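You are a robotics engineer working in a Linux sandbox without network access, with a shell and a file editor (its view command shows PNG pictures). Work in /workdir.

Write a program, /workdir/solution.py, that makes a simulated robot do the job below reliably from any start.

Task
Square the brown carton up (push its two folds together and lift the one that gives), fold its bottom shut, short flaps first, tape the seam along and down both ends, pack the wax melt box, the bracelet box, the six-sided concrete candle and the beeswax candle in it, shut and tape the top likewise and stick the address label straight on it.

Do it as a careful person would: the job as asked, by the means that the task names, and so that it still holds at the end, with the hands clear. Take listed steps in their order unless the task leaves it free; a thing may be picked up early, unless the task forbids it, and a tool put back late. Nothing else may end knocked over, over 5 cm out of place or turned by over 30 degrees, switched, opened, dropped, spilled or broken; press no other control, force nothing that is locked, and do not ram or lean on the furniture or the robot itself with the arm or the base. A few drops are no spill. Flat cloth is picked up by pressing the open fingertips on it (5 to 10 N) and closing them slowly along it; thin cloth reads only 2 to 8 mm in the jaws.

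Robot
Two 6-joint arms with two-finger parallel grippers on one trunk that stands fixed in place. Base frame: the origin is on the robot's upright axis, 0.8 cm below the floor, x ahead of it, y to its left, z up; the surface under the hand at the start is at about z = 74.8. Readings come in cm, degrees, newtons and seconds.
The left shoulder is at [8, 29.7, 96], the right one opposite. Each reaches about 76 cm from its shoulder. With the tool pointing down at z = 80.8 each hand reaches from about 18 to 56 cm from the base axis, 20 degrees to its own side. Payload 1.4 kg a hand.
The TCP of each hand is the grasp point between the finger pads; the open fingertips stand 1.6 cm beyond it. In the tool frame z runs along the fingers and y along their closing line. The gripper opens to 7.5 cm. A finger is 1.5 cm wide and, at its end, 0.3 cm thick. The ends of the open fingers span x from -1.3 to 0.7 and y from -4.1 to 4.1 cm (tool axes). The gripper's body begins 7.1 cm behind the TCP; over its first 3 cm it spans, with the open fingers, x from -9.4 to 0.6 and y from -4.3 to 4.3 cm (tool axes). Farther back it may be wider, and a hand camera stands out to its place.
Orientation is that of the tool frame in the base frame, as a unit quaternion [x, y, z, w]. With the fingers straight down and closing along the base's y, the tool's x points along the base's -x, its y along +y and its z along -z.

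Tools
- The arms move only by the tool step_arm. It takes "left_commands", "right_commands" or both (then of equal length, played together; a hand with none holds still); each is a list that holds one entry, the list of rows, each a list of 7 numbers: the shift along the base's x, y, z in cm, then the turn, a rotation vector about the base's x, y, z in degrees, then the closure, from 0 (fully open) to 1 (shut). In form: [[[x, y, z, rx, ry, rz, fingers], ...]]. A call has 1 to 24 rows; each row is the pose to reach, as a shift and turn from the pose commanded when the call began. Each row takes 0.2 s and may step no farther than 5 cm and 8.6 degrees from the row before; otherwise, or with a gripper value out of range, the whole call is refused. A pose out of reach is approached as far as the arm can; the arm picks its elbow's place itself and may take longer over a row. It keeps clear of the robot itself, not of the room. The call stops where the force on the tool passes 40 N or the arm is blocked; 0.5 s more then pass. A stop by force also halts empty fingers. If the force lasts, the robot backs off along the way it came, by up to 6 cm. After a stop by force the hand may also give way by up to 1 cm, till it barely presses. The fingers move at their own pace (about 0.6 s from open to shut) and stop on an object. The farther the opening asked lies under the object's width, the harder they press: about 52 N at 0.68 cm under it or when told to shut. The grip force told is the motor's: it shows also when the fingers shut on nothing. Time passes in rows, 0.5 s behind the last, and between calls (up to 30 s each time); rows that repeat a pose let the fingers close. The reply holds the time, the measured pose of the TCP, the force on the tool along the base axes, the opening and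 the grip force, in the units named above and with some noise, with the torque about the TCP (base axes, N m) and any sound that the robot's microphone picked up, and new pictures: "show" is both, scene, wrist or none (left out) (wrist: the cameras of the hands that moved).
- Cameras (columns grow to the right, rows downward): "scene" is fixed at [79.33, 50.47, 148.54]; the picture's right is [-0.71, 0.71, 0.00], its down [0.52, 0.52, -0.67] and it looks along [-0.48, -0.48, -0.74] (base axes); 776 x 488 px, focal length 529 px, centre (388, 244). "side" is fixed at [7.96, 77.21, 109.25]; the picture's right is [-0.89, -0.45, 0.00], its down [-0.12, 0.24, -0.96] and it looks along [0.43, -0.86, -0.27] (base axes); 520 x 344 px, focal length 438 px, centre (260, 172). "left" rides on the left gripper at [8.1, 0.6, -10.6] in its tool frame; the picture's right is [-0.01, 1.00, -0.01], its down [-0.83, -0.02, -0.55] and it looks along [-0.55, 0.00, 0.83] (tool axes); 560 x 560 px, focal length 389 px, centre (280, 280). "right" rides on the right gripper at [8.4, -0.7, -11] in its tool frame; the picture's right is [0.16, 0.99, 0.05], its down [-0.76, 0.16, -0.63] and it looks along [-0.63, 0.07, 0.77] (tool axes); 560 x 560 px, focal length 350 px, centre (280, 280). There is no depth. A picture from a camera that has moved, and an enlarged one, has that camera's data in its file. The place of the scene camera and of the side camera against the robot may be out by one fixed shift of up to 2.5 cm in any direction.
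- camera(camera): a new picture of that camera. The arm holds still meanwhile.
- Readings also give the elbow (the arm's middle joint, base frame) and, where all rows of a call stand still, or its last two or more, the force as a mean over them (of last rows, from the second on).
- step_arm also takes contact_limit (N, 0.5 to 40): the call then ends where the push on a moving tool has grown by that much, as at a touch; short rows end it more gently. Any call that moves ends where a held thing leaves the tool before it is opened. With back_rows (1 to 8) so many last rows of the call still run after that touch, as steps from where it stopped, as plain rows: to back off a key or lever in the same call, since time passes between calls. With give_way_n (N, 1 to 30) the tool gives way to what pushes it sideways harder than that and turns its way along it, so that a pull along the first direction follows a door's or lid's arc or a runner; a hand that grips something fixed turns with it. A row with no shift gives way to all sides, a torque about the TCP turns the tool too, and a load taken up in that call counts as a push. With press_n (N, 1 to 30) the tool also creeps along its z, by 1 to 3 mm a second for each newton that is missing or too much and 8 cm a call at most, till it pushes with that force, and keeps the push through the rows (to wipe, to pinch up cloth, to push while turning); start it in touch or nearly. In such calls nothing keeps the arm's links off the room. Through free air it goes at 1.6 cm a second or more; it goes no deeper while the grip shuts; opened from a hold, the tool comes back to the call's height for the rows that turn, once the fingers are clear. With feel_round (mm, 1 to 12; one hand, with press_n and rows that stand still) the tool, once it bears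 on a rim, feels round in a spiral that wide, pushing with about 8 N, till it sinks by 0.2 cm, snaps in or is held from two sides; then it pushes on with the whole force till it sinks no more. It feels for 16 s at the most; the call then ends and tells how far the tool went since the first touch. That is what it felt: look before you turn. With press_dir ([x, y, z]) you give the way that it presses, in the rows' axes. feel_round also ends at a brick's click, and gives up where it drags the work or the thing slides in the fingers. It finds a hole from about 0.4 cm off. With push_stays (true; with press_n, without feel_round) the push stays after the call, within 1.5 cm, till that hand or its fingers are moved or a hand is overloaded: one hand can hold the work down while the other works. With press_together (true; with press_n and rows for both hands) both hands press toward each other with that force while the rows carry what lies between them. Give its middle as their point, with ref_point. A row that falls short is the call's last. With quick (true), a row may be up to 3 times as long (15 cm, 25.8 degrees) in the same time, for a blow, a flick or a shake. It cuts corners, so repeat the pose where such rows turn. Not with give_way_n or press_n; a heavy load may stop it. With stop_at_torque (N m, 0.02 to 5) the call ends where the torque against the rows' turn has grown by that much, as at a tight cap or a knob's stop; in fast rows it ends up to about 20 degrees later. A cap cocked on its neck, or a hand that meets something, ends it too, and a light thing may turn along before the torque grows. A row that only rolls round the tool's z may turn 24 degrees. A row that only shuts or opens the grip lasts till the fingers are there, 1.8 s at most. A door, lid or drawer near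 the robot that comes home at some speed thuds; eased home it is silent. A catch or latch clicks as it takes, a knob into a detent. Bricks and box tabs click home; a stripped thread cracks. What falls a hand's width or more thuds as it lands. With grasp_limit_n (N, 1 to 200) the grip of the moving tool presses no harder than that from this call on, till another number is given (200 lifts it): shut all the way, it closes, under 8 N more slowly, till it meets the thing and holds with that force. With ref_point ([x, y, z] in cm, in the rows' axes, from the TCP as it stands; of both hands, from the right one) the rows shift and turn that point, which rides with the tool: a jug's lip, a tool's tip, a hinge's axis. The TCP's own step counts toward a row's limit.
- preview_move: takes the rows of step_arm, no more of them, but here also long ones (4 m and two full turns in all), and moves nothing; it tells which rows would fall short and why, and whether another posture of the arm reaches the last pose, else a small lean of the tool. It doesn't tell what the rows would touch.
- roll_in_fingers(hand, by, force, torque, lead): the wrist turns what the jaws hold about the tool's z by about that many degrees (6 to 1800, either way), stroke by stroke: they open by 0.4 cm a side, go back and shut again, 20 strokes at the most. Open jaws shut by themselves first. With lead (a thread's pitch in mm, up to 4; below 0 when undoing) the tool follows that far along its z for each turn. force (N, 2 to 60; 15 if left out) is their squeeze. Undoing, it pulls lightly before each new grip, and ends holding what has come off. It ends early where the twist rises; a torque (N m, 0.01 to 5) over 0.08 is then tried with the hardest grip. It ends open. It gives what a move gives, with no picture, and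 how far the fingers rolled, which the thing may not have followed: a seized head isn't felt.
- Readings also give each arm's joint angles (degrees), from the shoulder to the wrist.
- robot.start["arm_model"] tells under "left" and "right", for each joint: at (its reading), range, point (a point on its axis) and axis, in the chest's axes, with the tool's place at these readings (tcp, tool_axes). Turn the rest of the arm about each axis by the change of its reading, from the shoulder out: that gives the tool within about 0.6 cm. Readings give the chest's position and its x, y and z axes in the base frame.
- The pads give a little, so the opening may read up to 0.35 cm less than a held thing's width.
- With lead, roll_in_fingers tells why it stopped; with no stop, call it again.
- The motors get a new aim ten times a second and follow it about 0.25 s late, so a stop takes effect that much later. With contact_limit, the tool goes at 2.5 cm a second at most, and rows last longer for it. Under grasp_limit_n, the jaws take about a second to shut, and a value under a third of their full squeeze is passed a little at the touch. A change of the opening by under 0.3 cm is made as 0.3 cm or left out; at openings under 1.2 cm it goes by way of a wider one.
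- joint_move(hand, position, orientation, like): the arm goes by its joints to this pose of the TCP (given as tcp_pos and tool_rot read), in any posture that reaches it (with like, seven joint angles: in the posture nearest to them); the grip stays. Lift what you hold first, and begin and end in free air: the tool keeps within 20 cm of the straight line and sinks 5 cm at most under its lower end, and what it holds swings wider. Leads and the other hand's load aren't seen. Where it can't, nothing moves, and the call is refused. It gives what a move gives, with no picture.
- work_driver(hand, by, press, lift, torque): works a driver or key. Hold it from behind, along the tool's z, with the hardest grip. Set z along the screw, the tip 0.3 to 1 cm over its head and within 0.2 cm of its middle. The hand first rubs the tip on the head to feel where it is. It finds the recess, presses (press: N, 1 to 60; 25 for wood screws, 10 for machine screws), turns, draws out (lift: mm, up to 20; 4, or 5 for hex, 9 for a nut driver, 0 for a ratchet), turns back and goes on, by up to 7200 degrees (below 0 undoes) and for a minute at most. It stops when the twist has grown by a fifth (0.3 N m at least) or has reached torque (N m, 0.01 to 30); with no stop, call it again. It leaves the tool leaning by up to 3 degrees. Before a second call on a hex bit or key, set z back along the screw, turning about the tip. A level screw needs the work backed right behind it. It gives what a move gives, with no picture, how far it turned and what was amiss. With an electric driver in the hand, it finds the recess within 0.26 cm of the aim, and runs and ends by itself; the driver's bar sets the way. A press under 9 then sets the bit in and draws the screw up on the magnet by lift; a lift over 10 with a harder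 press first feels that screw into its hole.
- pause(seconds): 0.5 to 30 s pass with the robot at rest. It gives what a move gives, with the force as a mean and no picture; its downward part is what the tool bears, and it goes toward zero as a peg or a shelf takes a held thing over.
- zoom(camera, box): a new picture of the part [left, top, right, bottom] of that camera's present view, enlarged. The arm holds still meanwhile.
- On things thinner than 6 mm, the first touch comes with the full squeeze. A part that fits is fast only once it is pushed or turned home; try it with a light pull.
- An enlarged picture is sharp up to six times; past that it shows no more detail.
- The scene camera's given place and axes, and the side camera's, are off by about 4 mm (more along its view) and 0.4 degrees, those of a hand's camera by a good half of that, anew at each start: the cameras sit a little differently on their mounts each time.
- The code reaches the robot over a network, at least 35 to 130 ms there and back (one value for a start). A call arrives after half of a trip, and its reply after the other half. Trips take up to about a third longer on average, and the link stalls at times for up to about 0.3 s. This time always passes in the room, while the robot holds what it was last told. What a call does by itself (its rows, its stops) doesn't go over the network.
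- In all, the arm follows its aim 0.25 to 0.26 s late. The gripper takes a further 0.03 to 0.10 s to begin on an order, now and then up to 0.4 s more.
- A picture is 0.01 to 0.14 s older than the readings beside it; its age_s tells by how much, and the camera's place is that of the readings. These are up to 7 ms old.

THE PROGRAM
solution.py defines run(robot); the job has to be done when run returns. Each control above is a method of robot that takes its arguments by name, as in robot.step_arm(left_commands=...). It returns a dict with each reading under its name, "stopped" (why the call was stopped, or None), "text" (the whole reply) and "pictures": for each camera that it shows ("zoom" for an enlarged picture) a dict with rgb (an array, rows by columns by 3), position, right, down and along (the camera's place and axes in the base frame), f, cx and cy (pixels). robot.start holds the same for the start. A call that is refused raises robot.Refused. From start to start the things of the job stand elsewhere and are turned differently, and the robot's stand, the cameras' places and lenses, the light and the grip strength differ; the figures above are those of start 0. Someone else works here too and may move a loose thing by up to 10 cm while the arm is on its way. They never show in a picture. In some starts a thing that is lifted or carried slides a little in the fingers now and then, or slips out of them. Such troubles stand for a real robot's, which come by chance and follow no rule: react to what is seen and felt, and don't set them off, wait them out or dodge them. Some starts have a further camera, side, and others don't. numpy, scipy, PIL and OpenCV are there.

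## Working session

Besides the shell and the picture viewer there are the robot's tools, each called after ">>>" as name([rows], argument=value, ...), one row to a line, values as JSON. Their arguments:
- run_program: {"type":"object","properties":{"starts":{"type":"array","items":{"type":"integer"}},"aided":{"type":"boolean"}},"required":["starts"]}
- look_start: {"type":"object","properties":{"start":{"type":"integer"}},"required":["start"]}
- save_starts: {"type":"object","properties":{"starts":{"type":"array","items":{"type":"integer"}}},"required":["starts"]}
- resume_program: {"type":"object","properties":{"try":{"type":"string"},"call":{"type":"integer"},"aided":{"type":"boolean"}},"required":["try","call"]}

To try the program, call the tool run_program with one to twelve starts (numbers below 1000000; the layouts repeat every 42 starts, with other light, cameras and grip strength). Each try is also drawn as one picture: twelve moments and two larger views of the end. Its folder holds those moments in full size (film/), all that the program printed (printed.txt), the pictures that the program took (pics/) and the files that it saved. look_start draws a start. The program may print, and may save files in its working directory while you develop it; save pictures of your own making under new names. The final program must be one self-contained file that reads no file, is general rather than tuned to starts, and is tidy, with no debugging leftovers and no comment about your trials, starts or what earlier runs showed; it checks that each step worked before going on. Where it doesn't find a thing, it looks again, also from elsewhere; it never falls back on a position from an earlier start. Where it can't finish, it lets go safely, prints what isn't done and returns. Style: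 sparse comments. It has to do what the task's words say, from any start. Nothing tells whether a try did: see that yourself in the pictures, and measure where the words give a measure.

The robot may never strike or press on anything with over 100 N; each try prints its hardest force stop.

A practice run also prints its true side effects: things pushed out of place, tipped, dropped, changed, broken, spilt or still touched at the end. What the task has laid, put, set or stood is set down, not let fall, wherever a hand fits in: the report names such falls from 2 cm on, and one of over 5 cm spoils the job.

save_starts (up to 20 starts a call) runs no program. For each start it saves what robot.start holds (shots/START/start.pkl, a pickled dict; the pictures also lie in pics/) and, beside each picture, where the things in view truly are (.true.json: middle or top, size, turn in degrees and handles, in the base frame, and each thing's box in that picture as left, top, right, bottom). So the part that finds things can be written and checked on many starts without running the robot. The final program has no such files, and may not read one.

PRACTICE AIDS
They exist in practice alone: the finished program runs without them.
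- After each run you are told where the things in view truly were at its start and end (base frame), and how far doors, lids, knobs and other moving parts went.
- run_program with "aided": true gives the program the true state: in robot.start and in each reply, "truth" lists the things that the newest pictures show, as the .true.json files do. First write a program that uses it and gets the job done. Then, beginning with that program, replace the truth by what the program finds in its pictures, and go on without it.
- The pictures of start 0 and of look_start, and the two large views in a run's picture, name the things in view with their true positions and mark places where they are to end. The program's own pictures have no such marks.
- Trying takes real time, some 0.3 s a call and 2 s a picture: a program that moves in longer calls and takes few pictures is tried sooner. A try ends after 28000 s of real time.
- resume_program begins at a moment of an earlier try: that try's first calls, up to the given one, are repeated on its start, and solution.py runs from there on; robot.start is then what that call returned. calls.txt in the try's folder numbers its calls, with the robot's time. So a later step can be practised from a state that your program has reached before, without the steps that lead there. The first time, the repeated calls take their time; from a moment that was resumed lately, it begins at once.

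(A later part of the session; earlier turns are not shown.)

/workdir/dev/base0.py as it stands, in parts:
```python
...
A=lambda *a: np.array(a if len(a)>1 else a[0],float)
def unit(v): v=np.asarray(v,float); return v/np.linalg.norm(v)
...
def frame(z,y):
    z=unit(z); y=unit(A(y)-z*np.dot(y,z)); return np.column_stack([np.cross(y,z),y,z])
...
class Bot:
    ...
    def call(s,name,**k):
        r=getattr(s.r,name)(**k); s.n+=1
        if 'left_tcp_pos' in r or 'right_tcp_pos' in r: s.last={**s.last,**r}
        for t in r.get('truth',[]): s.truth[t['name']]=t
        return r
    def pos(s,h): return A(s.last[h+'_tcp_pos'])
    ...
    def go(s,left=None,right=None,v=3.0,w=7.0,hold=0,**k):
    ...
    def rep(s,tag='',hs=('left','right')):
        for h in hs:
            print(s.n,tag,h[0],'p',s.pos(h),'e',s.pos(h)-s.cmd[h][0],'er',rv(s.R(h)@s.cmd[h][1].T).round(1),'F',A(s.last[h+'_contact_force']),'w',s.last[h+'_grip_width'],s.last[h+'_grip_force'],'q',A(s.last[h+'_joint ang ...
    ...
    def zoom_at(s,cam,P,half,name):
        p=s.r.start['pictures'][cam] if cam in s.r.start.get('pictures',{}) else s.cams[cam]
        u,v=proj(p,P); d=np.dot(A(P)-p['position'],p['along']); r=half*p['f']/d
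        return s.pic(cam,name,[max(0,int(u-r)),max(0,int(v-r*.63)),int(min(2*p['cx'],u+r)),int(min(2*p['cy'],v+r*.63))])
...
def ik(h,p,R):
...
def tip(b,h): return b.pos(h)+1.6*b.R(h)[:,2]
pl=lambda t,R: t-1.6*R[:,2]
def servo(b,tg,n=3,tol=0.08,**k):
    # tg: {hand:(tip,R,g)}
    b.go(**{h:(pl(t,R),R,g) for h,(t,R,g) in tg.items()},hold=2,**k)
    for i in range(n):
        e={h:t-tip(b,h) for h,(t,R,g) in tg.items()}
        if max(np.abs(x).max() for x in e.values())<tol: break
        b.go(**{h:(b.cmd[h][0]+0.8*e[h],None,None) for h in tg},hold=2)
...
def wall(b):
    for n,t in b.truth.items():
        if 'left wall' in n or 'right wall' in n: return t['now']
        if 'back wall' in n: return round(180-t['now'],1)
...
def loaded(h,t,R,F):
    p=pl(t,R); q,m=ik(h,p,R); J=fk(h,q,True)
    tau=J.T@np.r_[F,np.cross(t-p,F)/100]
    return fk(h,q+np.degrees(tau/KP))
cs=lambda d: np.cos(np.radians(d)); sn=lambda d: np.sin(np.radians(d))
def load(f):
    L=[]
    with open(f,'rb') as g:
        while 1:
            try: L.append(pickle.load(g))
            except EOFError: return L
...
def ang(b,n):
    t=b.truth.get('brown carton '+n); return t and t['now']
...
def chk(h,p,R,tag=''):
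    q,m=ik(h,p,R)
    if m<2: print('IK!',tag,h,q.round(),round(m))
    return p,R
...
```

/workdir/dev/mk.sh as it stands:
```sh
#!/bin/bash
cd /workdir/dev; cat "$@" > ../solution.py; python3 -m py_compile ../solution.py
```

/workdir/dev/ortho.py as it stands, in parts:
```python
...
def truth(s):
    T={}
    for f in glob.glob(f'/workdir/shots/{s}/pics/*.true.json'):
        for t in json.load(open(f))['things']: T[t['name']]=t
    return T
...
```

View /workdir/view/a.png

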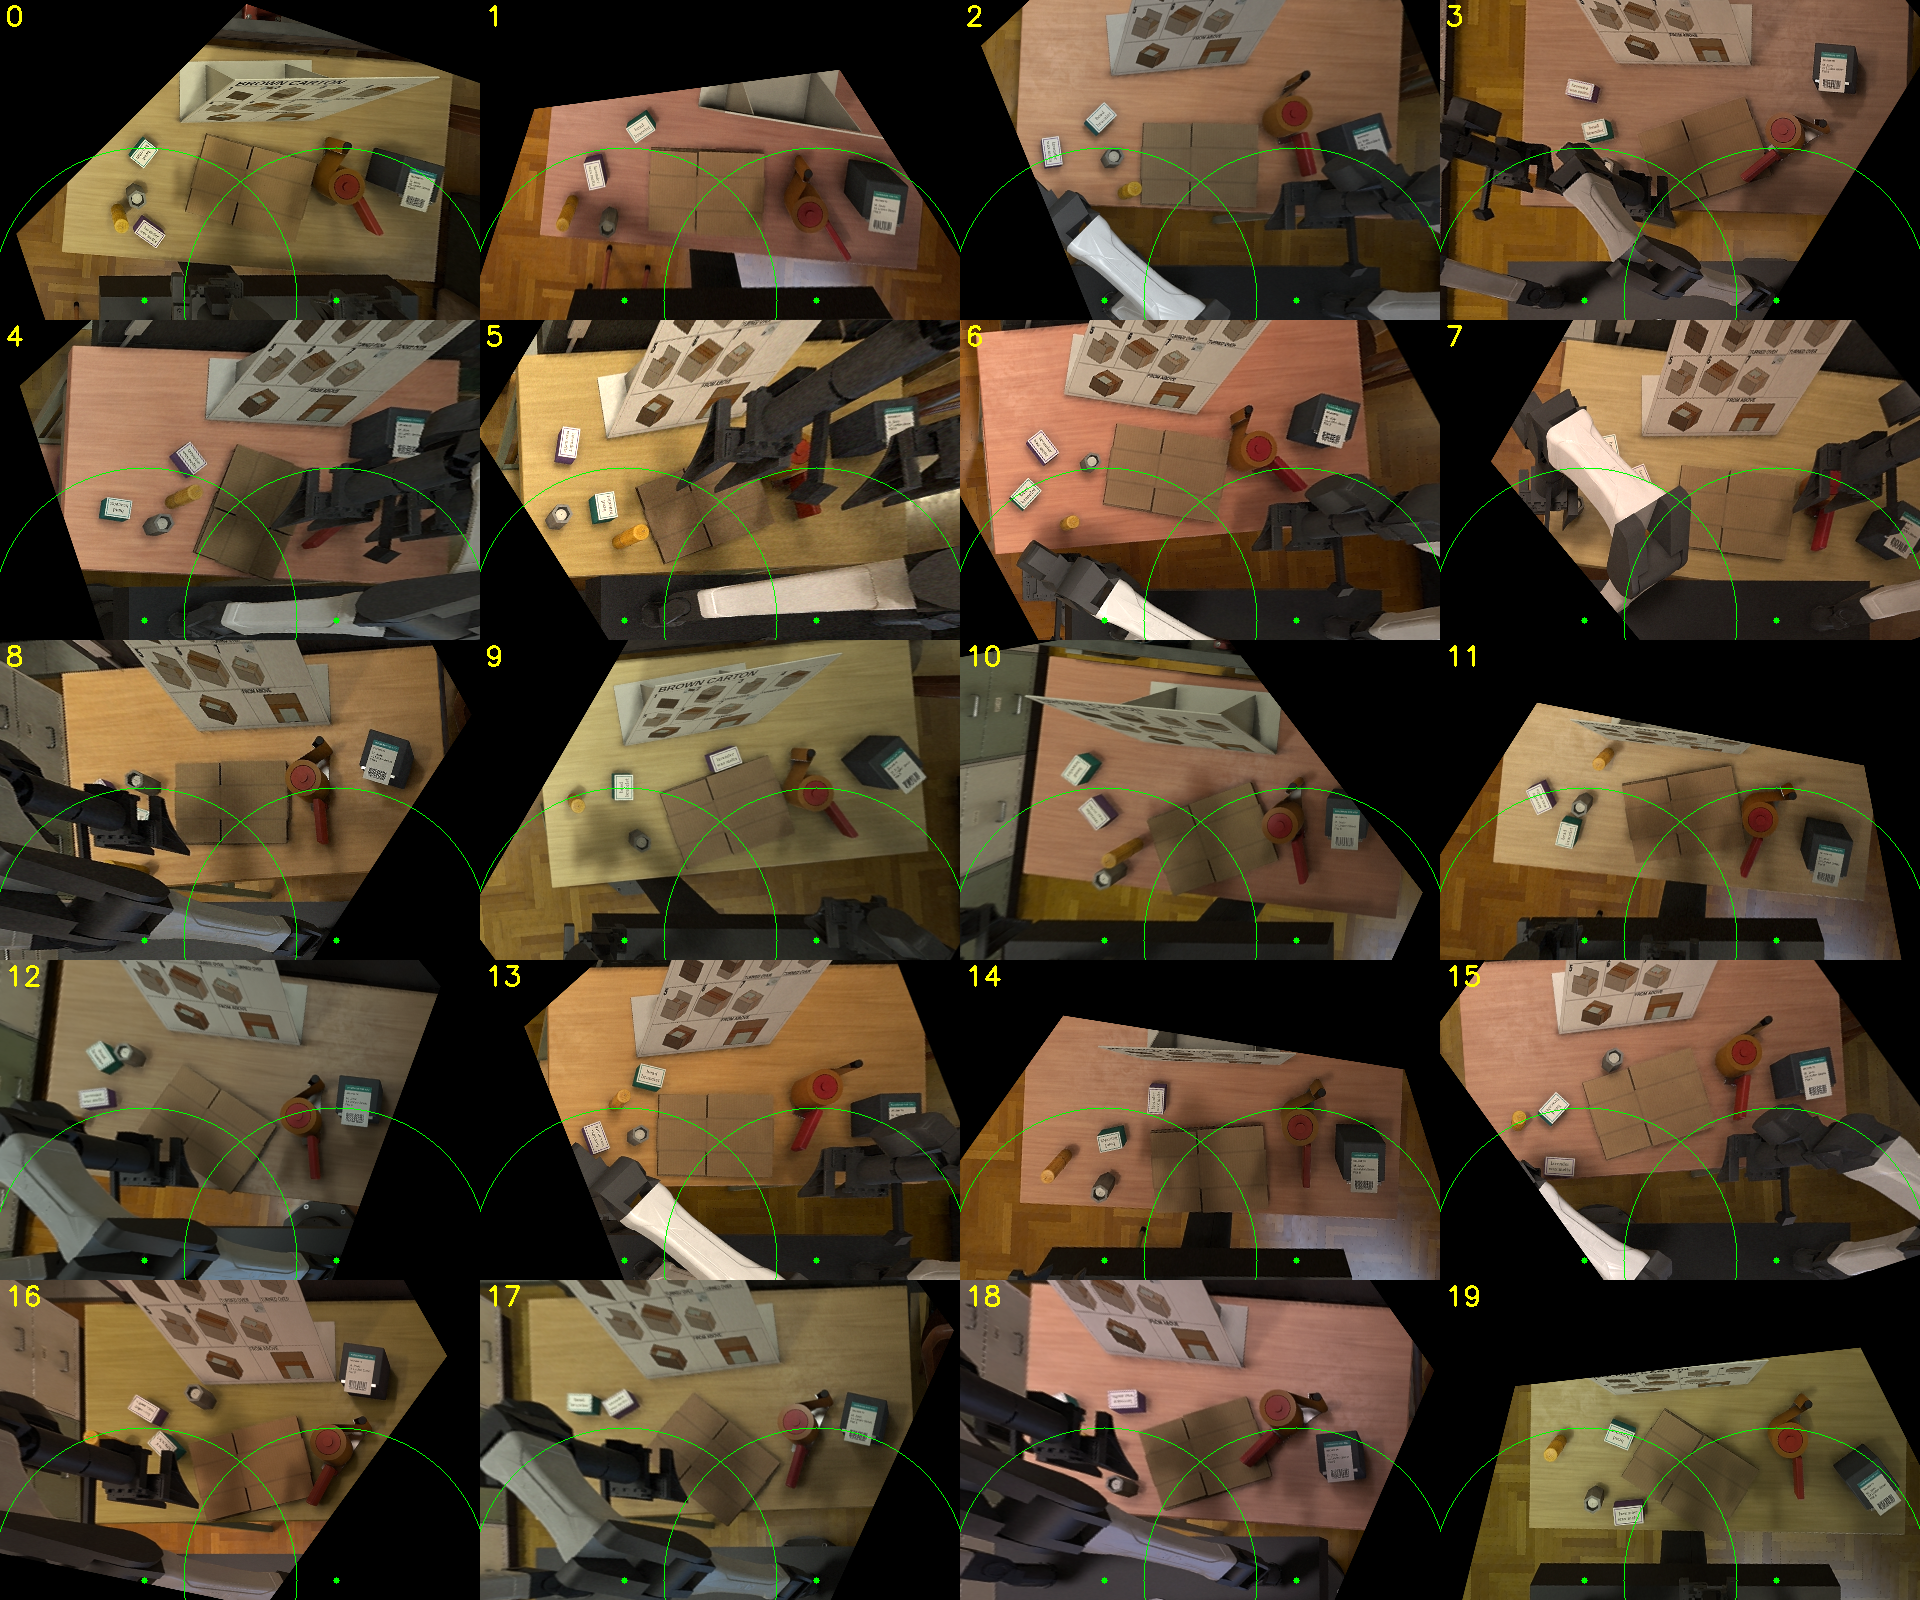

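```bash
cd /workdir && cat > dev/t1.py <<'E'
exec(open('/workdir/dev/base0.py').read())
def side(h,c,w,eps,sg,u=-Y,half=10.85):
    s=1 if h=='left' else -1; a=np.cross(Z,u)
    wv=a*cs(w)-Z*sn(w); z=s*u*cs(eps)+wv*sn(eps)
    R=frame(z,sg*np.cross(u,wv)); return pl(c-s*u*half,R),R
for eps in (20,35,50):
 for w0 in (10,25,40):
  for c0 in (A(38,3,83.5),A(48,3,83.5)):
    out=[]
    for h in ('left','right'):
      for sg in (1,-1):
        o=[]
        for f in np.linspace(0,1,5):
            c=c0+Z*(5*f+5*np.sin(np.pi*f))
            o.append(int(ik(h,*side(h,c,w0+90*f,eps,sg))[1]))
        out.append(o)
    print(eps,w0,c0[0],out)
E
python3 dev/t1.py
```

```text
20 10 38.0 [[-33, 11, 15, 15, 14], [-8, 11, 12, 14, 16], [-14, 16, 11, 8, 6], [-34, 12, 24, 20, 15]]
20 10 48.0 [[-6, 15, 15, 15, 14], [11, 12, 13, 14, 15], [7, 18, 14, 12, 11], [-8, 24, 22, 18, 15]]
20 25 38.0 [[-3, 15, 15, 14, 14], [10, 12, 13, 15, 17], [1, 13, 9, 7, 7], [-14, 18, 22, 17, 13]]
20 25 48.0 [[15, 15, 15, 14, -3], [11, 12, 14, 15, 5], [19, 15, 12, 11, 11], [10, 23, 19, 16, 13]]
20 40 38.0 [[14, 15, 15, 14, -1], [11, 13, 15, 16, 7], [15, 10, 7, 6, 8], [9, 23, 18, 14, 10]]
20 40 48.0 [[15, 15, 15, 4, -36], [12, 13, 14, 10, -10], [17, 13, 11, 11, 9], [24, 21, 17, 14, -5]]
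35 10 38.0 [[-46, 5, 25, 32, 29], [-21, 19, 28, 29, 28], [-24, 17, 13, 10, 10], [-39, 8, 26, 37, 30]]
35 10 48.0 [[-14, 28, 33, 31, 17], [1, 27, 27, 28, 21], [0, 19, 15, 14, 14], [-12, 31, 40, 35, 29]]
35 25 38.0 [[-12, 16, 33, 30, 13], [5, 25, 29, 29, 18], [-2, 14, 11, 10, 11], [-12, 17, 38, 32, 26]]
35 25 48.0 [[12, 32, 32, 25, -9], [25, 27, 28, 27, 1], [19, 16, 14, 13, 13], [10, 40, 37, 31, 2]]
35 40 38.0 [[8, 28, 31, 18, -5], [22, 28, 29, 22, 3], [15, 12, 10, 11, 13], [11, 29, 35, 28, 6]]
35 40 48.0 [[31, 33, 30, 0, -41], [27, 28, 28, 7, -19], [17, 15, 14, 14, -9], [34, 38, 33, 12, -39]]
50 10 38.0 [[-50, 4, 27, 43, 28], [-35, 10, 22, 22, 22], [-33, 12, 10, 8, 9], [-36, 10, 31, 52, 35]]
50 10 48.0 [[-17, 25, 38, 39, 12], [-7, 23, 23, 23, 17], [-7, 17, 14, 12, 13], [-12, 30, 45, 48, 17]]
50 25 38.0 [[-11, 16, 42, 32, 8], [-3, 19, 22, 22, 13], [-5, 11, 9, 9, 11], [-3, 21, 45, 40, 15]]
50 25 48.0 [[12, 37, 38, 20, -25], [18, 23, 23, 23, -6], [16, 14, 12, 12, 0], [14, 42, 47, 25, -24]]
50 40 38.0 [[6, 30, 42, 13, -12], [13, 22, 22, 17, -3], [13, 9, 8, 10, 2], [12, 34, 49, 20, -7]]
50 40 48.0 [[28, 38, 32, -8, -65], [23, 23, 23, 1, -37], [16, 13, 12, 8, -33], [33, 46, 37, -4, -71]]
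```

```bash
cd /workdir && cat >> dev/base0.py <<'E'
HS=('left','right'); SG={'left':1,'right':-1}
def tc(b,n=''): return A(b.truth[('brown carton '+n).strip()]['centre'])
def box_state(b,tag=''):
    C=b.truth['brown carton']; f=lambda n:(lambda v:'-' if v is None else int(round(v)))(ang(b,n))
    print(b.n,tag,C['centre'],C['yaw'],C['tilt'],'w',wall(b),'B',[f(s+' bottom flap') for s in('left','right','front','back')],'T',[f(s+' top flap') for s in('left','right','front','back')],'F',A(b.last['left_contact_force']).round(),A(b.last['right_contact_force']).round())
def tilted(d,t,y): return frame(-Z*cs(t)+A(d)*sn(t),y)
def push(h,t,R,F,g): 
    p,R2=loaded(h,A(t),R,A(F)); return (*chk(h,p,R2),g)
def at(h,t,R,g): return (*chk(h,pl(A(t),R),R),g)
def sideR(h,u,w,eps):
    s=SG[h]; a=np.cross(Z,u); wv=a*cs(w)-Z*sn(w)
    return frame(s*u*cs(eps)+wv*sn(eps),s*np.cross(u,wv))
E
cat > dev/p1.py <<'E'
def flat(b):
    C=b.truth['brown carton']; c=A(C['centre']); c[2]=b.zt
    u=A(cs(C['yaw']),sn(C['yaw']),0); return c,u,np.cross(Z,u)
def drag(b,c1,u1):
    c,u,a=flat(b); a1=np.cross(Z,u1)
    R={h:tilted(A(cs(25),-SG[h]*sn(25),0),25,Y) for h in HS}; s={'left':-4,'right':19}
    P=lambda h,c,u,z: c+u*s[h]+Z*z
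    b.go(**{h:at(h,P(h,c,u,8),R[h],1) for h in HS})
    b.go(**{h:at(h,P(h,c,u,2),R[h],1) for h in HS},v=2)
    b.go(**{h:push(h,P(h,c,u,.9),R[h],-Z*6,1) for h in HS},v=.5,hold=1)
    b.go(**{h:push(h,P(h,c1,u1,.9),R[h],-Z*6+3*unit(P(h,c1,u1,0)-P(h,c,u,0)),1) for h in HS},v=1,hold=2)
    b.go(**{h:at(h,P(h,c1,u1,5),R[h],1) for h in HS},v=1,hold=1); box_state(b,'dragged')
def square(b):
    c,u,a=flat(b)
    RL=tilted(u,30,-u); RR=tilted(-u,25,-u)
    b.go(left=[at('left',c-u*12+5*Z,RL,1),at('left',c-u*12+1*Z,RL,1)],right=[at('right',c+u*27+5*Z,RR,1),at('right',c+u*27+1.5*Z,RR,1)])
    servo(b,{'left':(c-u*11.3,RL,1),'right':(c+u*26.2+.7*Z,RR,1)})
    for F,lift in ((0,0),(4,0),(7,0),(7,1.5),(10,1.5),(13,1.5),(16,1.5),(19,1.5),(22,1.5),(25,1.5)):
        b.go(left=push('left',c-u*10.6+lift*.2*Z,RL,u*F,1),right=push('right',c+u*25.6+(lift+.7)*Z,RR,-u*F,1),v=.6,hold=2)
        if wall(b)>4: break
    box_state(b,f'gave {F}')
    def arc(th,F,RL=RL):
        d=u*cs(th)+Z*sn(th); g=unit(21*u+15*d)
        return push('left',c-u*10.6,RL,u*F,1),push('right',c+u*10.5+15*d+.2*Z,RR,-g*F,1)
    def run(L,v):
        L=[arc(*x) for x in L]; b.go(left=[x[0] for x in L],right=[x[1] for x in L],v=v,hold=2); box_state(b,'arc')
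    run([(14,F*.7),(22,8),(35,5),(50,4),(65,3),(80,3),(90,3)],1)
    R2=tilted(u,58,-u)
    run([(90,3,R2),(105,3,R2),(120,3,R2),(134,3,R2)],1)
    run([(120,3,R2),(110,3,R2),(100,2,R2)],1)
    b.go(right=(b.cmd['right'][0]+Z*3+u*1,None,None),v=.5,hold=2); box_state(b,'off')
    b.go(left=(b.cmd['left'][0]-u*4+Z*2,None,None),right=(b.cmd['right'][0]+Z*2+u*10,None,None),v=2,hold=2); box_state(b,'free')
def turn(b,c0,c1,u,w0=30,eps=35,F=6,g=.35):
    P=lambda h,c,d=0: c-SG[h]*u*(10.85+d)
    b.go(**{h:[at(h,P(h,c0,7)+Z*5,sideR(h,u,w0+15,eps),g),at(h,P(h,c0,7),sideR(h,u,w0,eps),g)] for h in HS})
    b.go(**{h:at(h,P(h,c0,1),sideR(h,u,w0,eps),g) for h in HS},v=1.5,hold=1); box_state(b,'near')
    b.go(**{h:push(h,P(h,c0),sideR(h,u,w0,eps),SG[h]*u*F,g) for h in HS},v=.5,hold=2); box_state(b,'held')
    print('gap',(tip(b,'right')-tip(b,'left'))@u)
    top=b.zt+18
    for fs in ((0,.15,.3,.45),(.6,.8,1)):
        b.go(**{h:[push(h,P(h,(c0+(c1-c0)*f)*A(1,1,0)+Z*(top if f>0 else c0[2]+4)),sideR(h,u,w0+90*f,eps),SG[h]*u*F,g) for f in fs] for h in HS},v=1.5,w=5,hold=2); box_state(b,'turned')
    b.go(**{h:push(h,P(h,c1),sideR(h,u,w0+90,eps),SG[h]*u*F,g) for h in HS},v=1,hold=2); box_state(b,'down')
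    b.go(**{h:at(h,P(h,c1,.7),sideR(h,u,w0+90,eps),g) for h in HS},v=.5,hold=2)
    b.go(**{h:at(h,P(h,c1,5),sideR(h,u,w0+70,eps),g) for h in HS},v=2,hold=2); box_state(b,'off')
E
cat > dev/e8.py <<'E'
def run(robot):
    b=Bot(robot); b.zt=b.truth['brown carton']['foot_top_z'][0]
    drag(b,A(44,7,b.zt),-Y)
    square(b); print('CALL',b.n)
    b.zoom_at('scene',A(44,5,85),30,'a')
    c,u,a=flat(b)
    turn(b,c+Z*8.5,A(41,3,b.zt+12.9+.0)-a*0,u)
    b.zoom_at('scene',A(44,5,85),30,'b'); box_state(b); print('CALL',b.n)
E
dev/mk.sh base0.py p1.py e8.py
```

```text
(no output)
```

>>> run_program(starts=[0], aided=true)

```text
start 0: the program ran to its end; ended at 70 s after 36 calls; force stops 3, the hardest at 53 N; side effects: none; picture: runs/020_start0/film.png
truly, at the start (base frame, cm): brown carton middle [42.5, 2.2, 75.0], turned -105.0 degrees; wax melt box middle [27.2, 27.2, 76.1], turned -126.0 degrees; brown carton inside top [37.9, 3.4, 82.6], turned -105.0 degrees; bracelet box middle [52.2, 29.0, 76.2], turned 141.0 degrees; six-sided concrete candle middle [38.9, 31.5, 77.0], turned 159.0 degrees; beeswax candle middle [33.1, 36.9, 78.6], turned -90.0 degrees; address label middle [43.3, -48.4, 82.3], turned -105.0 degrees; brown carton back bottom flap middle [29.7, -9.9, 75.9], turned to 0.0 degrees (shut 90.0, open 0.0); brown carton right bottom flap middle [29.3, -12.9, 75.2], turned to -0.0 degrees (shut 90.0, open 0.0); brown carton back wall middle [38.6, -12.3, 75.9], turned to 178.0 degrees (shut 90.0, open 0.0); brown carton front bottom flap middle [33.7, 4.5, 75.0], turned to 0.0 degrees (shut 90.0, open 0.0); brown carton left bottom flap middle [34.8, 7.4, 75.6], turned to 0.0 degrees (shut 90.0, open 0.0); brown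 carton left wall middle [43.3, 5.1, 75.6], turned to 2.0 degrees (shut 90.0, open 0.0); brown carton back top flap middle [47.4, -14.7, 75.9], turned to 0.0 degrees (shut 90.0, open 0.0); brown carton front top flap middle [51.3, -0.2, 75.0], turned to 0.0 degrees (shut 90.0, open 0.0); brown carton left top flap middle [51.7, 2.8, 75.6], turned to 0.0 degrees (shut 90.0, open 0.0)
truly, at the end (base frame, cm): brown carton middle [41.0, -2.2, 75.0], turned -96.0 degrees; wax melt box middle [27.2, 27.2, 76.1], turned -126.0 degrees; brown carton inside top [36.3, -1.7, 82.6], turned -96.0 degrees; bracelet box middle [52.2, 29.0, 76.2], turned 141.0 degrees; six-sided concrete candle middle [38.9, 31.5, 77.0], turned 159.0 degrees; beeswax candle middle [33.1, 36.9, 78.6], turned -90.0 degrees; address label middle [43.3, -48.4, 82.3], turned -105.0 degrees; brown carton back wall middle [39.5, -17.1, 75.9], turned to 178.0 degrees (shut 90.0, open 0.0); brown carton back bottom flap middle [30.4, -16.2, 75.9], turned to 0.1 degrees (shut 90.0, open 0.0); brown carton right bottom flap middle [30.5, -19.2, 75.2], turned to -0.0 degrees (shut 90.0, open 0.0); brown carton back top flap middle [48.6, -18.0, 75.9], turned to 0.1 degrees (shut 90.0, open 0.0); red tape gun middle [41.8, -35.3, 77.7], turned 16.0 degrees; brown carton front bottom flap middle [31.9, -1.3, 75.0], turned to -0.0 degrees (shut 90.0, open 0.0); brown carton left wall middle [41.3, 0.8, 75.6], turned to 2.0 degrees (shut 90.0, open 0.0); brown carton front top flap middle [50.1, -3.1, 75.0], turned to -0.0 degrees (shut 90.0, open 0.0); brown carton left bottom flap middle [32.6, 1.7, 75.6], turned to 0.1 degrees (shut 90.0, open 0.0)
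truly, parts that move: brown carton back bottom flap turns from 90 (shut) to 0 (open) degrees: 0 at the start, 0 to 0.1 on the way, 0.1 at the end; brown carton right bottom flap turns from 90 (shut) to 0 (open) degrees: -0 at the start, -0 to 0.1 on the way, -0 at the end; brown carton back wall turns from 90 (shut) to 0 (open) degrees: 178 at the start, 178 to 178 on the way, 178 at the end; brown carton front bottom flap turns from 90 (shut) to 0 (open) degrees: 0 at the start, 0 to 0 on the way, -0 at the end; brown carton left bottom flap turns from 90 (shut) to 0 (open) degrees: 0 at the start, 0 to 0.1 on the way, 0.1 at the end; brown carton left wall turns from 90 (shut) to 0 (open) degrees: 2 at the start, 2 to 2 on the way, 2 at the end; brown carton back top flap turns from 90 (shut) to 0 (open) degrees: 0 at the start, 0 to 0.1 on the way, 0.1 at the end; brown carton front top flap turns from 90 (shut) to 0 (open) degrees: 0 at the start, 0 to 0 on the way, -0 at the end
ragged [42.2, 2.6, 75.0] -102.0 0 w 2.0 B [0, 0, 0, 0] T [0, '-', 0, 0] F [ 2. -1. -4.] [-6. -3.  1.]
STOPPED stopped in row 3 (right hand): the force on the tool passed its limit at 41 N (the readings are from after the stop); the commanded pose is now the measured one
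STOPPED stopped in row 3 (right hand): the force on the tool passed its limit at 48 N (the readings are from after the stop); the commanded pose is now the measured one
20 gave 25 [41.4, -2.3, 77.2] -97.0 6 w 2.0 B [0, 0, 0, 0] T [0, '-', 0, 0] F [-8.  2.  1.] [-2.  0. -3.]
22 arc [41.0, -2.2, 75.0] -96.0 0 w 2.0 B [0, 0, 0, 0] T [0, '-', 0, 0] F [ 3.  0. -2.] [-8. -2. -0.]
23 arc [41.0, -2.2, 75.0] -96.0 0 w 2.0 B [0, 0, 0, 0] T [0, '-', 0, 0] F [-3. -1.  2.] [-7. -5.  1.]
24 arc [41.0, -2.2, 75.0] -96.0 0 w 2.0 B [0, 0, 0, 0] T [0, '-', 0, 0] F [-9. -1.  4.] [ 5.  3. -1.]
25 off [41.0, -2.2, 75.0] -96.0 0 w 2.0 B [0, 0, 0, 0] T [0, '-', 0, 0] F [-8. -2.  4.] [ 0.  1. -4.]
26 free [41.0, -2.2, 75.0] -96.0 0 w 2.0 B [0, 0, 0, 0] T [0, '-', 0, 0] F [-9. -3.  3.] [6. 1. 1.]
CALL 26
28 !! right hand out of reach, approached as far as the arm can row 22 (row 22: joint 4 at its end (1 is at the shoulder); short by 0.5 cm and 1.0 degrees)
IK!  right [ 14.  33. 166. -88.  53. -78.] -3
29 !! right hand out of reach, approached as far as the arm can row 2 (row 2: joint 4 at its end (1 is at the shoulder); short by 1.5 cm and 1.0 degrees)
29 near [41.0, -2.2, 75.0] -96.0 0 w 2.0 B [0, 0, 0, 0] T [0, '-', 0, 0] F [1. 1. 4.] [-1.  1. -7.]
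IK!  right [ 17.  33. 165. -89.  52. -77.] -4
30 held [41.0, -2.2, 75.0] -96.0 0 w 2.0 B [0, 0, 0, 0] T [0, '-', 0, 0] F [-0.  2.  4.] [ 0.  0. -6.]
gap 27.679608666053717
31 turned [41.0, -2.2, 75.0] -96.0 0 w 2.0 B [0, 0, 0, 0] T [0, '-', 0, 0] F [-7. -2. -1.] [-5. -1. -1.]
IK!  left [  6.  53.  51. 105.  32. -90.] -20
32 !! left hand out of reach, approached as far as the arm can row 9 (row 9: joint 4 at its end (1 is at the shoulder); short by 0.5 cm and 6.0 degrees)
32 turned [41.0, -2.2, 75.0] -96.0 0 w 2.0 B [0, 0, 0, 0] T [0, '-', 0, 0] F [-9. -2. -1.] [-7.  1. -0.]
IK!  left [  6.  55.  60.  95.  32. -90.] -10
33 down [41.0, -2.2, 75.0] -96.0 0 w 2.0 B [0, 0, 0, 0] T [0, '-', 0, 0] F [1. 0. 3.] [-1. -1.  3.]
IK!  left [  5.  55.  59.  97.  36. -91.] -12
35 off [41.0, -2.2, 75.0] -96.0 0 w 2.0 B [0, 0, 0, 0] T [0, '-', 0, 0] F [ 6.  3. -0.] [ 6. -2. -1.]
36  [41.0, -2.2, 75.0] -96.0 0 w 2.0 B [0, 0, 0, 0] T [0, '-', 0, 0] F [ 6.  3. -0.] [ 6. -2. -1.]
CALL 36
```

```bash
cd /workdir && head -8 runs/020*/printed.txt | cut -c1-200; cat > dev/lg.py <<'E'
exec(open('/workdir/dev/base0.py').read())
import sys,glob
run,a,z=sys.argv[1],int(sys.argv[2]),int(sys.argv[3]); hs=sys.argv[4] if len(sys.argv)>4 else 'lr'
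for n,cmd,r in load(glob.glob(f'/workdir/runs/{run}*/log.pkl')[0]):
    if a<=n<=z:
        o=[]
        for h in('left','right'):
            if h[0] not in hs: continue
            R=Rot.from_quat(r[h+'_tool_rot']).as_matrix(); t=A(r[h+'_tcp_pos'])+1.6*R[:,2]
            o.append(f"{h[0]} tip{t.round(1)} cmd{(cmd[h][0]+1.6*cmd[h][1][:,2]).round(1)} F{A(r[h+'_contact_force']).round()}")
        T={t['name']:t for t in r.get('truth',[])}; C=T.get('brown carton')
        print(n,*o,C and (C['centre'],C['yaw'],C['tilt']))
E
python3 dev/lg.py 020 1 21
```

```text
STOPPED stopped in row 6 (right hand): the force on the tool passed its limit at 53 N (the readings are from after the stop); the commanded pose is now the measured one
5 dragged [42.2, 2.6, 75.0] -102.0 0 w 2.0 B [0, 0, 0, 0] T [0, '-', 0, 0] F [ 2. -1. -4.] [-6. -3.  1.]
STOPPED stopped in row 3 (right hand): the force on the tool passed its limit at 41 N (the readings are from after the stop); the commanded pose is now the measured one
STOPPED stopped in row 3 (right hand): the force on the tool passed its limit at 48 N (the readings are from after the stop); the commanded pose is now the measured one
20 gave 25 [41.4, -2.3, 77.2] -97.0 6 w 2.0 B [0, 0, 0, 0] T [0, '-', 0, 0] F [-8.  2.  1.] [-2.  0. -3.]
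22 arc [41.0, -2.2, 75.0] -96.0 0 w 2.0 B [0, 0, 0, 0] T [0, '-', 0, 0] F [ 3.  0. -2.] [-8. -2. -0.]
23 arc [41.0, -2.2, 75.0] -96.0 0 w 2.0 B [0, 0, 0, 0] T [0, '-', 0, 0] F [-3. -1.  2.] [-7. -5.  1.]
24 arc [41.0, -2.2, 75.0] -96.0 0 w 2.0 B [0, 0, 0, 0] T [0, '-', 0, 0] F [-9. -1.  4.] [ 5.  3. -1.]
1 l tip[42.9  6.3 82.9] cmd[43.5  6.1 82.8] F[-5.  3. -0.] r tip[ 36.9 -16.5  82.7] cmd[ 37.6 -16.2  82.8] F[-1. -0.  2.] ([42.5, 2.2, 75.0], -105.0, 0)
2 l tip[43.2  6.3 77. ] cmd[43.5  6.1 76.8] F[-1. -1.  2.] r tip[ 37.2 -16.4  76.8] cmd[ 37.6 -16.2  76.8] F[-1.  2.  3.] ([42.5, 2.2, 75.0], -105.0, 0)
3 l tip[43.   6.3 75.8] cmd[42.4  6.9 74.7] F[-4.  3. 18.] r tip[ 37.  -16.5  75.7] cmd[ 36.5 -16.7  75. ] F[-6. -3. 28.] ([42.5, 2.1, 75.3], -105.0, 2)
4 l tip[43.1  6.4 76. ] cmd[42.7 12.7 74.6] F[-6.  2.  4.] r tip[ 37.2 -16.2  75.9] cmd[ 44.3 -11.9  75.5] F[ 0. -2. 16.] ([42.5, 2.1, 75.3], -105.0, 2)
5 l tip[44.  11.1 79.4] cmd[44.  11.  79.8] F[ 2. -1. -4.] r tip[ 44.1 -12.2  79.4] cmd[ 44.  -12.   79.8] F[-6. -3.  1.] ([42.2, 2.6, 75.0], -102.0, 0)
6 l tip[44.5 14.7 75.9] cmd[44.7 14.3 75.8] F[-0.  0.  2.] r tip[ 35.5 -23.1  77.1] cmd[ 36.6 -23.8  76.3] F[-2. -3. 22.] ([42.2, 2.6, 75.0], -102.0, 0)
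7 l tip[44.7 14.  74.7] cmd[44.5 13.7 74.8] F[-1.  0.  3.] r tip[ 35.  -22.1  76.7] cmd[ 36.8 -23.   75.5] F[-9. -7. 30.] ([42.2, 2.6, 75.0], -102.0, 0)
8 l tip[44.6 13.9 74.8] cmd[44.4 13.3 74.8] F[-1. -0.  1.] r tip[ 35.8 -21.6  77.2] cmd[ 38.2 -23.8  74.6] F[-0. -0.  7.] ([42.2, 2.6, 75.0], -102.0, 0)
9 l tip[44.7 13.7 74.9] cmd[44.6 13.7 74.8] F[ 2.  1. -0.] r tip[ 35.8 -21.8  77.3] cmd[ 36.6 -22.7  75.8] F[-7.  0. 30.] ([42.2, 2.6, 75.0], -102.0, 0)
10 l tip[44.6 13.8 74.8] cmd[44.4 13.7 74.7] F[-5.  1.  1.] r tip[ 36.7 -21.6  77.9] cmd[ 37.3 -23.8  74.4] F[ 2. -3. 12.] ([42.2, 2.6, 75.0], -102.0, 0)
11 l tip[44.4 13.2 74.8] cmd[44.4 13.  74.8] F[3. 0. 1.] r tip[ 36.3 -21.6  76.2] cmd[ 36.9 -22.4  75.5] F[-1. -2. 21.] ([42.2, 2.6, 75.0], -102.0, 0)
12 l tip[44.3 12.6 75.1] cmd[44.1 12.  75.3] F[-1.  2.  1.] r tip[ 36.4 -21.4  76.2] cmd[ 37.2 -21.5  75.9] F[-2. -4. 22.] ([42.1, 2.4, 75.0], -102.0, 0)
13 l tip[43.8 12.2 75.2] cmd[43.9 11.3 75.6] F[-1.  3.  0.] r tip[ 36.5 -21.   76.2] cmd[ 37.5 -20.9  76.3] F[-8. -4. 18.] ([41.7, 2.0, 75.1], -100.0, 1)
14 l tip[43.8 11.7 75.5] cmd[43.9 11.3 75.9] F[-2.  1. -2.] r tip[ 36.9 -21.2  77. ] cmd[ 37.4 -20.9  77.8] F[ 2. -1. -4.] ([41.8, 1.5, 75.3], -100.0, 2)
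15 l tip[43.7 11.3 75.8] cmd[43.7 10.6 76.3] F[ 2.  1. -1.] r tip[ 37.1 -20.9  77.3] cmd[ 37.7 -20.2  78.2] F[-1. -1. -2.] ([41.8, 1.1, 75.4], -99.0, 2)
16 l tip[43.3 10.5 76.2] cmd[43.5  9.9 76.7] F[-2.  3. -2.] r tip[ 37.1 -20.2  77.7] cmd[ 37.9 -19.6  78.6] F[ 4. -1. -3.] ([41.6, 0.3, 75.7], -98.0, 3)
17 l tip[43.6  9.8 76.9] cmd[43.3  9.3 77.1] F[-8.  3.  2.] r tip[ 37.3 -19.5  78.1] cmd[ 38.1 -19.   79. ] F[ 5. -1. -2.] ([41.9, -0.4, 76.2], -98.0, 4)
18 l tip[43.2  9.1 77.2] cmd[43.1  8.6 77.6] F[-4.  2.  0.] r tip[ 37.4 -19.   78.5] cmd[ 38.2 -18.4  79.4] F[-1. -1. -3.] ([41.6, -1.0, 76.5], -98.0, 5)
19 l tip[43.   8.4 77.7] cmd[42.9  8.  78.1] F[-6.  2.  1.] r tip[ 37.6 -18.4  78.9] cmd[ 38.4 -17.8  79.9] F[ 1. -1. -1.] ([41.5, -1.7, 76.8], -97.0, 5)
20 l tip[42.9  7.9 78.2] cmd[42.7  7.4 78.5] F[-8.  2.  1.] r tip[ 37.8 -17.8  79.5] cmd[ 38.5 -17.2  80.4] F[-2.  0. -3.] ([41.4, -2.3, 77.2], -97.0, 6)
21 l tip[43.8 12.1 75.1] cmd[44.2 12.2 75.1] F[ 2. -1. -2.] r tip[39.7 -7.4 89.5] cmd[40.3 -7.3 90. ] F[-7. -2. -0.] ([41.0, -2.2, 75.0], -96.0, 0)
```

View /workdir/runs/020_start0/film.png

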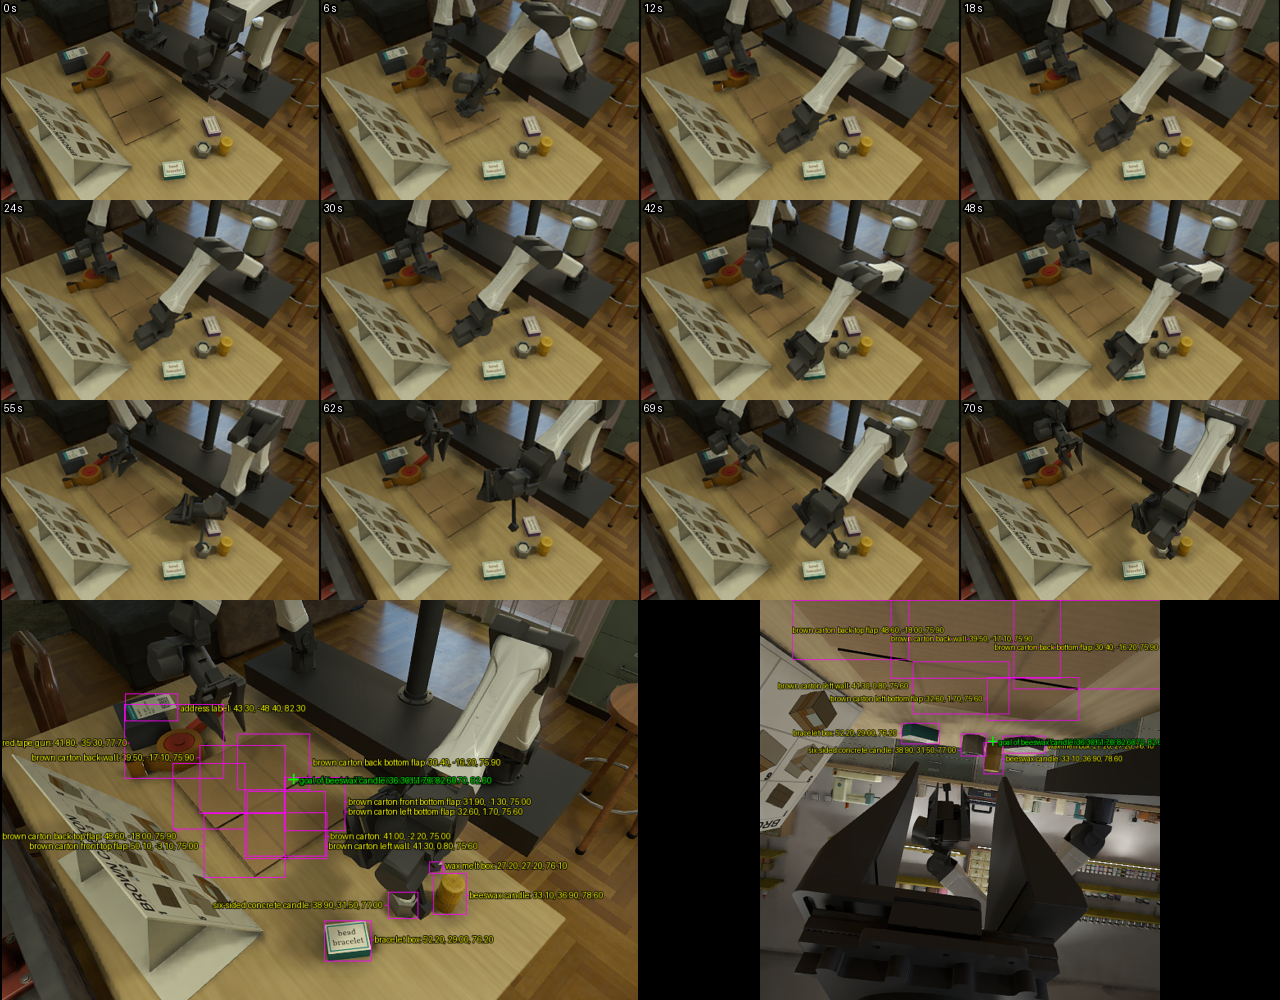

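```bash
cd /workdir && ls runs/020*/film; python3 -c "
import cv2,glob,numpy as np
fs=sorted(glob.glob('runs/020*/film/*.png'))
ims=[cv2.resize(cv2.convertScaleAbs(cv2.imread(f),alpha=1.9)[40:300,130:400],None,fx=2.4,fy=2.4,interpolation=cv2.INTER_CUBIC) for f in (fs[0],fs[2],fs[3])]
cv2.imwrite('view/a.png',np.hstack(ims))"
```

```text
00_0s.png
01_6s.png
02_12s.png
03_18s.png
04_24s.png
05_30s.png
06_42s.png
07_48s.png
08_55s.png
09_62s.png
10_69s.png
11_70s.png
```

View /workdir/view/a.png

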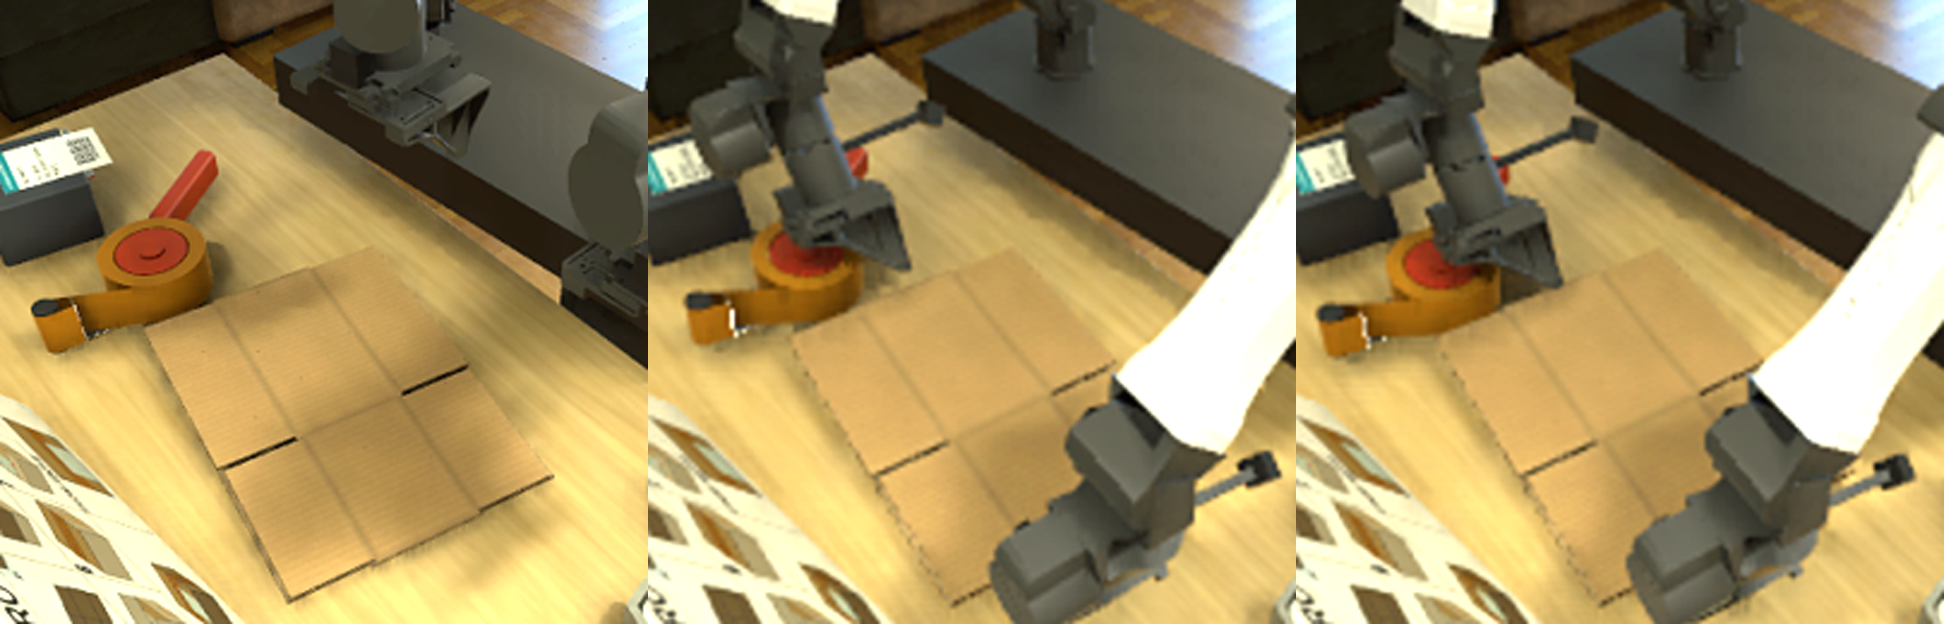

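```bash
cd /workdir && ls runs/005*/pics | head -12; sed -n '/^def run/,$p' runs/005*/solution.py | head -20; cat runs/005*/pics/*zoom.json | head -c 600; ls runs/005*
```

```text
000_left.json
000_left.png
000_right.json
000_right.png
000_scene.json
000_scene.png
000_side.json
000_side.png
002_zoom.json
002_zoom.png
005_zoom.json
005_zoom.png
def run(robot):
    b=Bot(robot)
    T=b.truth; C=T['brown carton']; c=A(C['centre']); zt=C['foot_top_z'][0]
    u=A(np.cos(np.radians(C['yaw'])),np.sin(np.radians(C['yaw'])),0); a=np.cross(Z,u)
    c[2]=zt
    cam=robot.start['pictures']['side']['position']
    P=A(30,-30,97); d=P-cam; d[2]=0; d=unit(d)
    for i,(yv,g) in enumerate(((np.cross(Z,d),0),(np.cross(Z,d),1),(d,1))):
        R=frame(-Z,yv if yv@Y>-0.2 else -yv); print(ik('right',P,R))
        b.go(right=(P,R,g),hold=4); b.rep(hs=['right'])
        p=b.zoom_at('side',b.pos('right')-b.R('right')@A(3,0,9),22,f'g{i}')
        pickle.dump((p,b.pos('right'),b.R('right')),open(f'g{i}.pkl','wb'))
    t=30
    RL=frame(-Z*np.cos(np.radians(t))+u*np.sin(np.radians(t)),-u); RR=frame(-Z*np.cos(np.radians(t))-u*np.sin(np.radians(t)),-u)
    tipL=c-u*12; tipR=c+u*27.5
    pl=lambda tip,R: tip-1.6*R[:,2]
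    print(ik('left',pl(tipL,RL),RL),ik('right',pl(tipR,RR),RR))
    b.go(left=(pl(tipL,RL)+8*Z,RL,1),right=(pl(tipR,RR)+12*Z,RR,1),hold=2); b.rep()
    b.go(left=(pl(tipL,RL)+2*Z,RL,1),right=(pl(tipR,RR)+2*Z,RR,1),hold=2); b.rep()
    for dz in (1,0.5,0,-0.5):
{"position": [5.99, -88.09, 119.36], "right": [0.9318, -0.3631, 0.0], "down": [-0.1391, -0.3569, -0.9237], "along": [0.3354, 0.8607, -0.383], "f": 776.0, "cx": 245.8, "cy": 287.6, "age_s": 0.035}{"position": [5.99, -88.09, 119.36], "right": [0.9318, -0.3631, 0.0], "down": [-0.1391, -0.3569, -0.9237], "along": [0.3354, 0.8607, -0.383], "f": 776.0, "cx": 245.8, "cy": 287.6, "age_s": 0.017}{"position": [5.99, -88.09, 119.36], "right": [0.9318, -0.3631, 0.0], "down": [-0.1391, -0.3569, -0.9237], "along": [0.3354, 0.8607, -0.383], "f": 747.2, "cx": 209.3, "cy": 276.9, "age_s": 0.036}{"position": [1calls.txt
film
film.png
g0.pkl
g0.png
g1.pkl
g1.png
g2.pkl
g2.png
pics
printed.txt
s0.png
s1.png
s2.png
s3.png
s4.png
s5.png
s6.png
s7.png
s8.png
s9.png
solution.py
```

```bash
cd /workdir && cat > dev/e9.py <<'E'
def run(robot):
    b=Bot(robot); b.zt=b.truth['brown carton']['foot_top_z'][0]
    cam=robot.start['pictures']['side']; P=A(30,22,88); out=[]
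    d=unit(P+Z*6-cam['position']); r=unit(np.cross(d,Z)); dn=np.cross(d,r)
    for i,(yv,g) in enumerate(((-d,1),(-r,1),(-r,0))):
        R=frame(dn,yv); b.go(left=(*chk('left',P,R),g),hold=5)
        p=b.zoom_at('side',b.pos('left')-b.R('left')@A(2,0,8),22,f'g{i}'); out.append((p,b.pos('left'),b.R('left')))
    pickle.dump(out,open('g.pkl','wb'))
    c,u,a=flat(b); c1=A(44,9,b.zt); u1=-Y
    R={h:tilted(A(cs(25),-SG[h]*sn(25),0),10,Y) for h in HS}; s={'left':-4,'right':17}
    P=lambda h,c,u,z: c+u*s[h]+Z*z
    b.go(**{h:at(h,P(h,c,u,8),R[h],1) for h in HS})
    b.go(**{h:at(h,P(h,c,u,2),R[h],1) for h in HS},v=2,hold=1)
    r=b.go(**{h:(None,None,1) for h in HS},hold=7,press_n=5,press_dir=[0,0,-1]); print(r['text'][:900]); b.rep()
    for f in (.5,1):
        r=b.go(**{h:at(h,P(h,c+(c1-c)*f,unit(u+(u1-u)*f),2),R[h],1) for h in HS},v=.6,hold=1,press_n=5,press_dir=[0,0,-1]); b.rep(); box_state(b)
    b.go(**{h:(b.cmd[h][0]+Z*4,None,None) for h in HS},hold=3); b.rep(); box_state(b)
    for h in HS:
        r=b.call('joint_move',hand=h,position=list(b.cmd[h][0]),orientation=list(Rot.from_matrix(b.cmd[h][1]).as_quat()))
    print(r['text'][:200]); b.rep(); print(b.last['time_s'])
E
dev/mk.sh base0.py p1.py e9.py
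```

```text
(no output)
```

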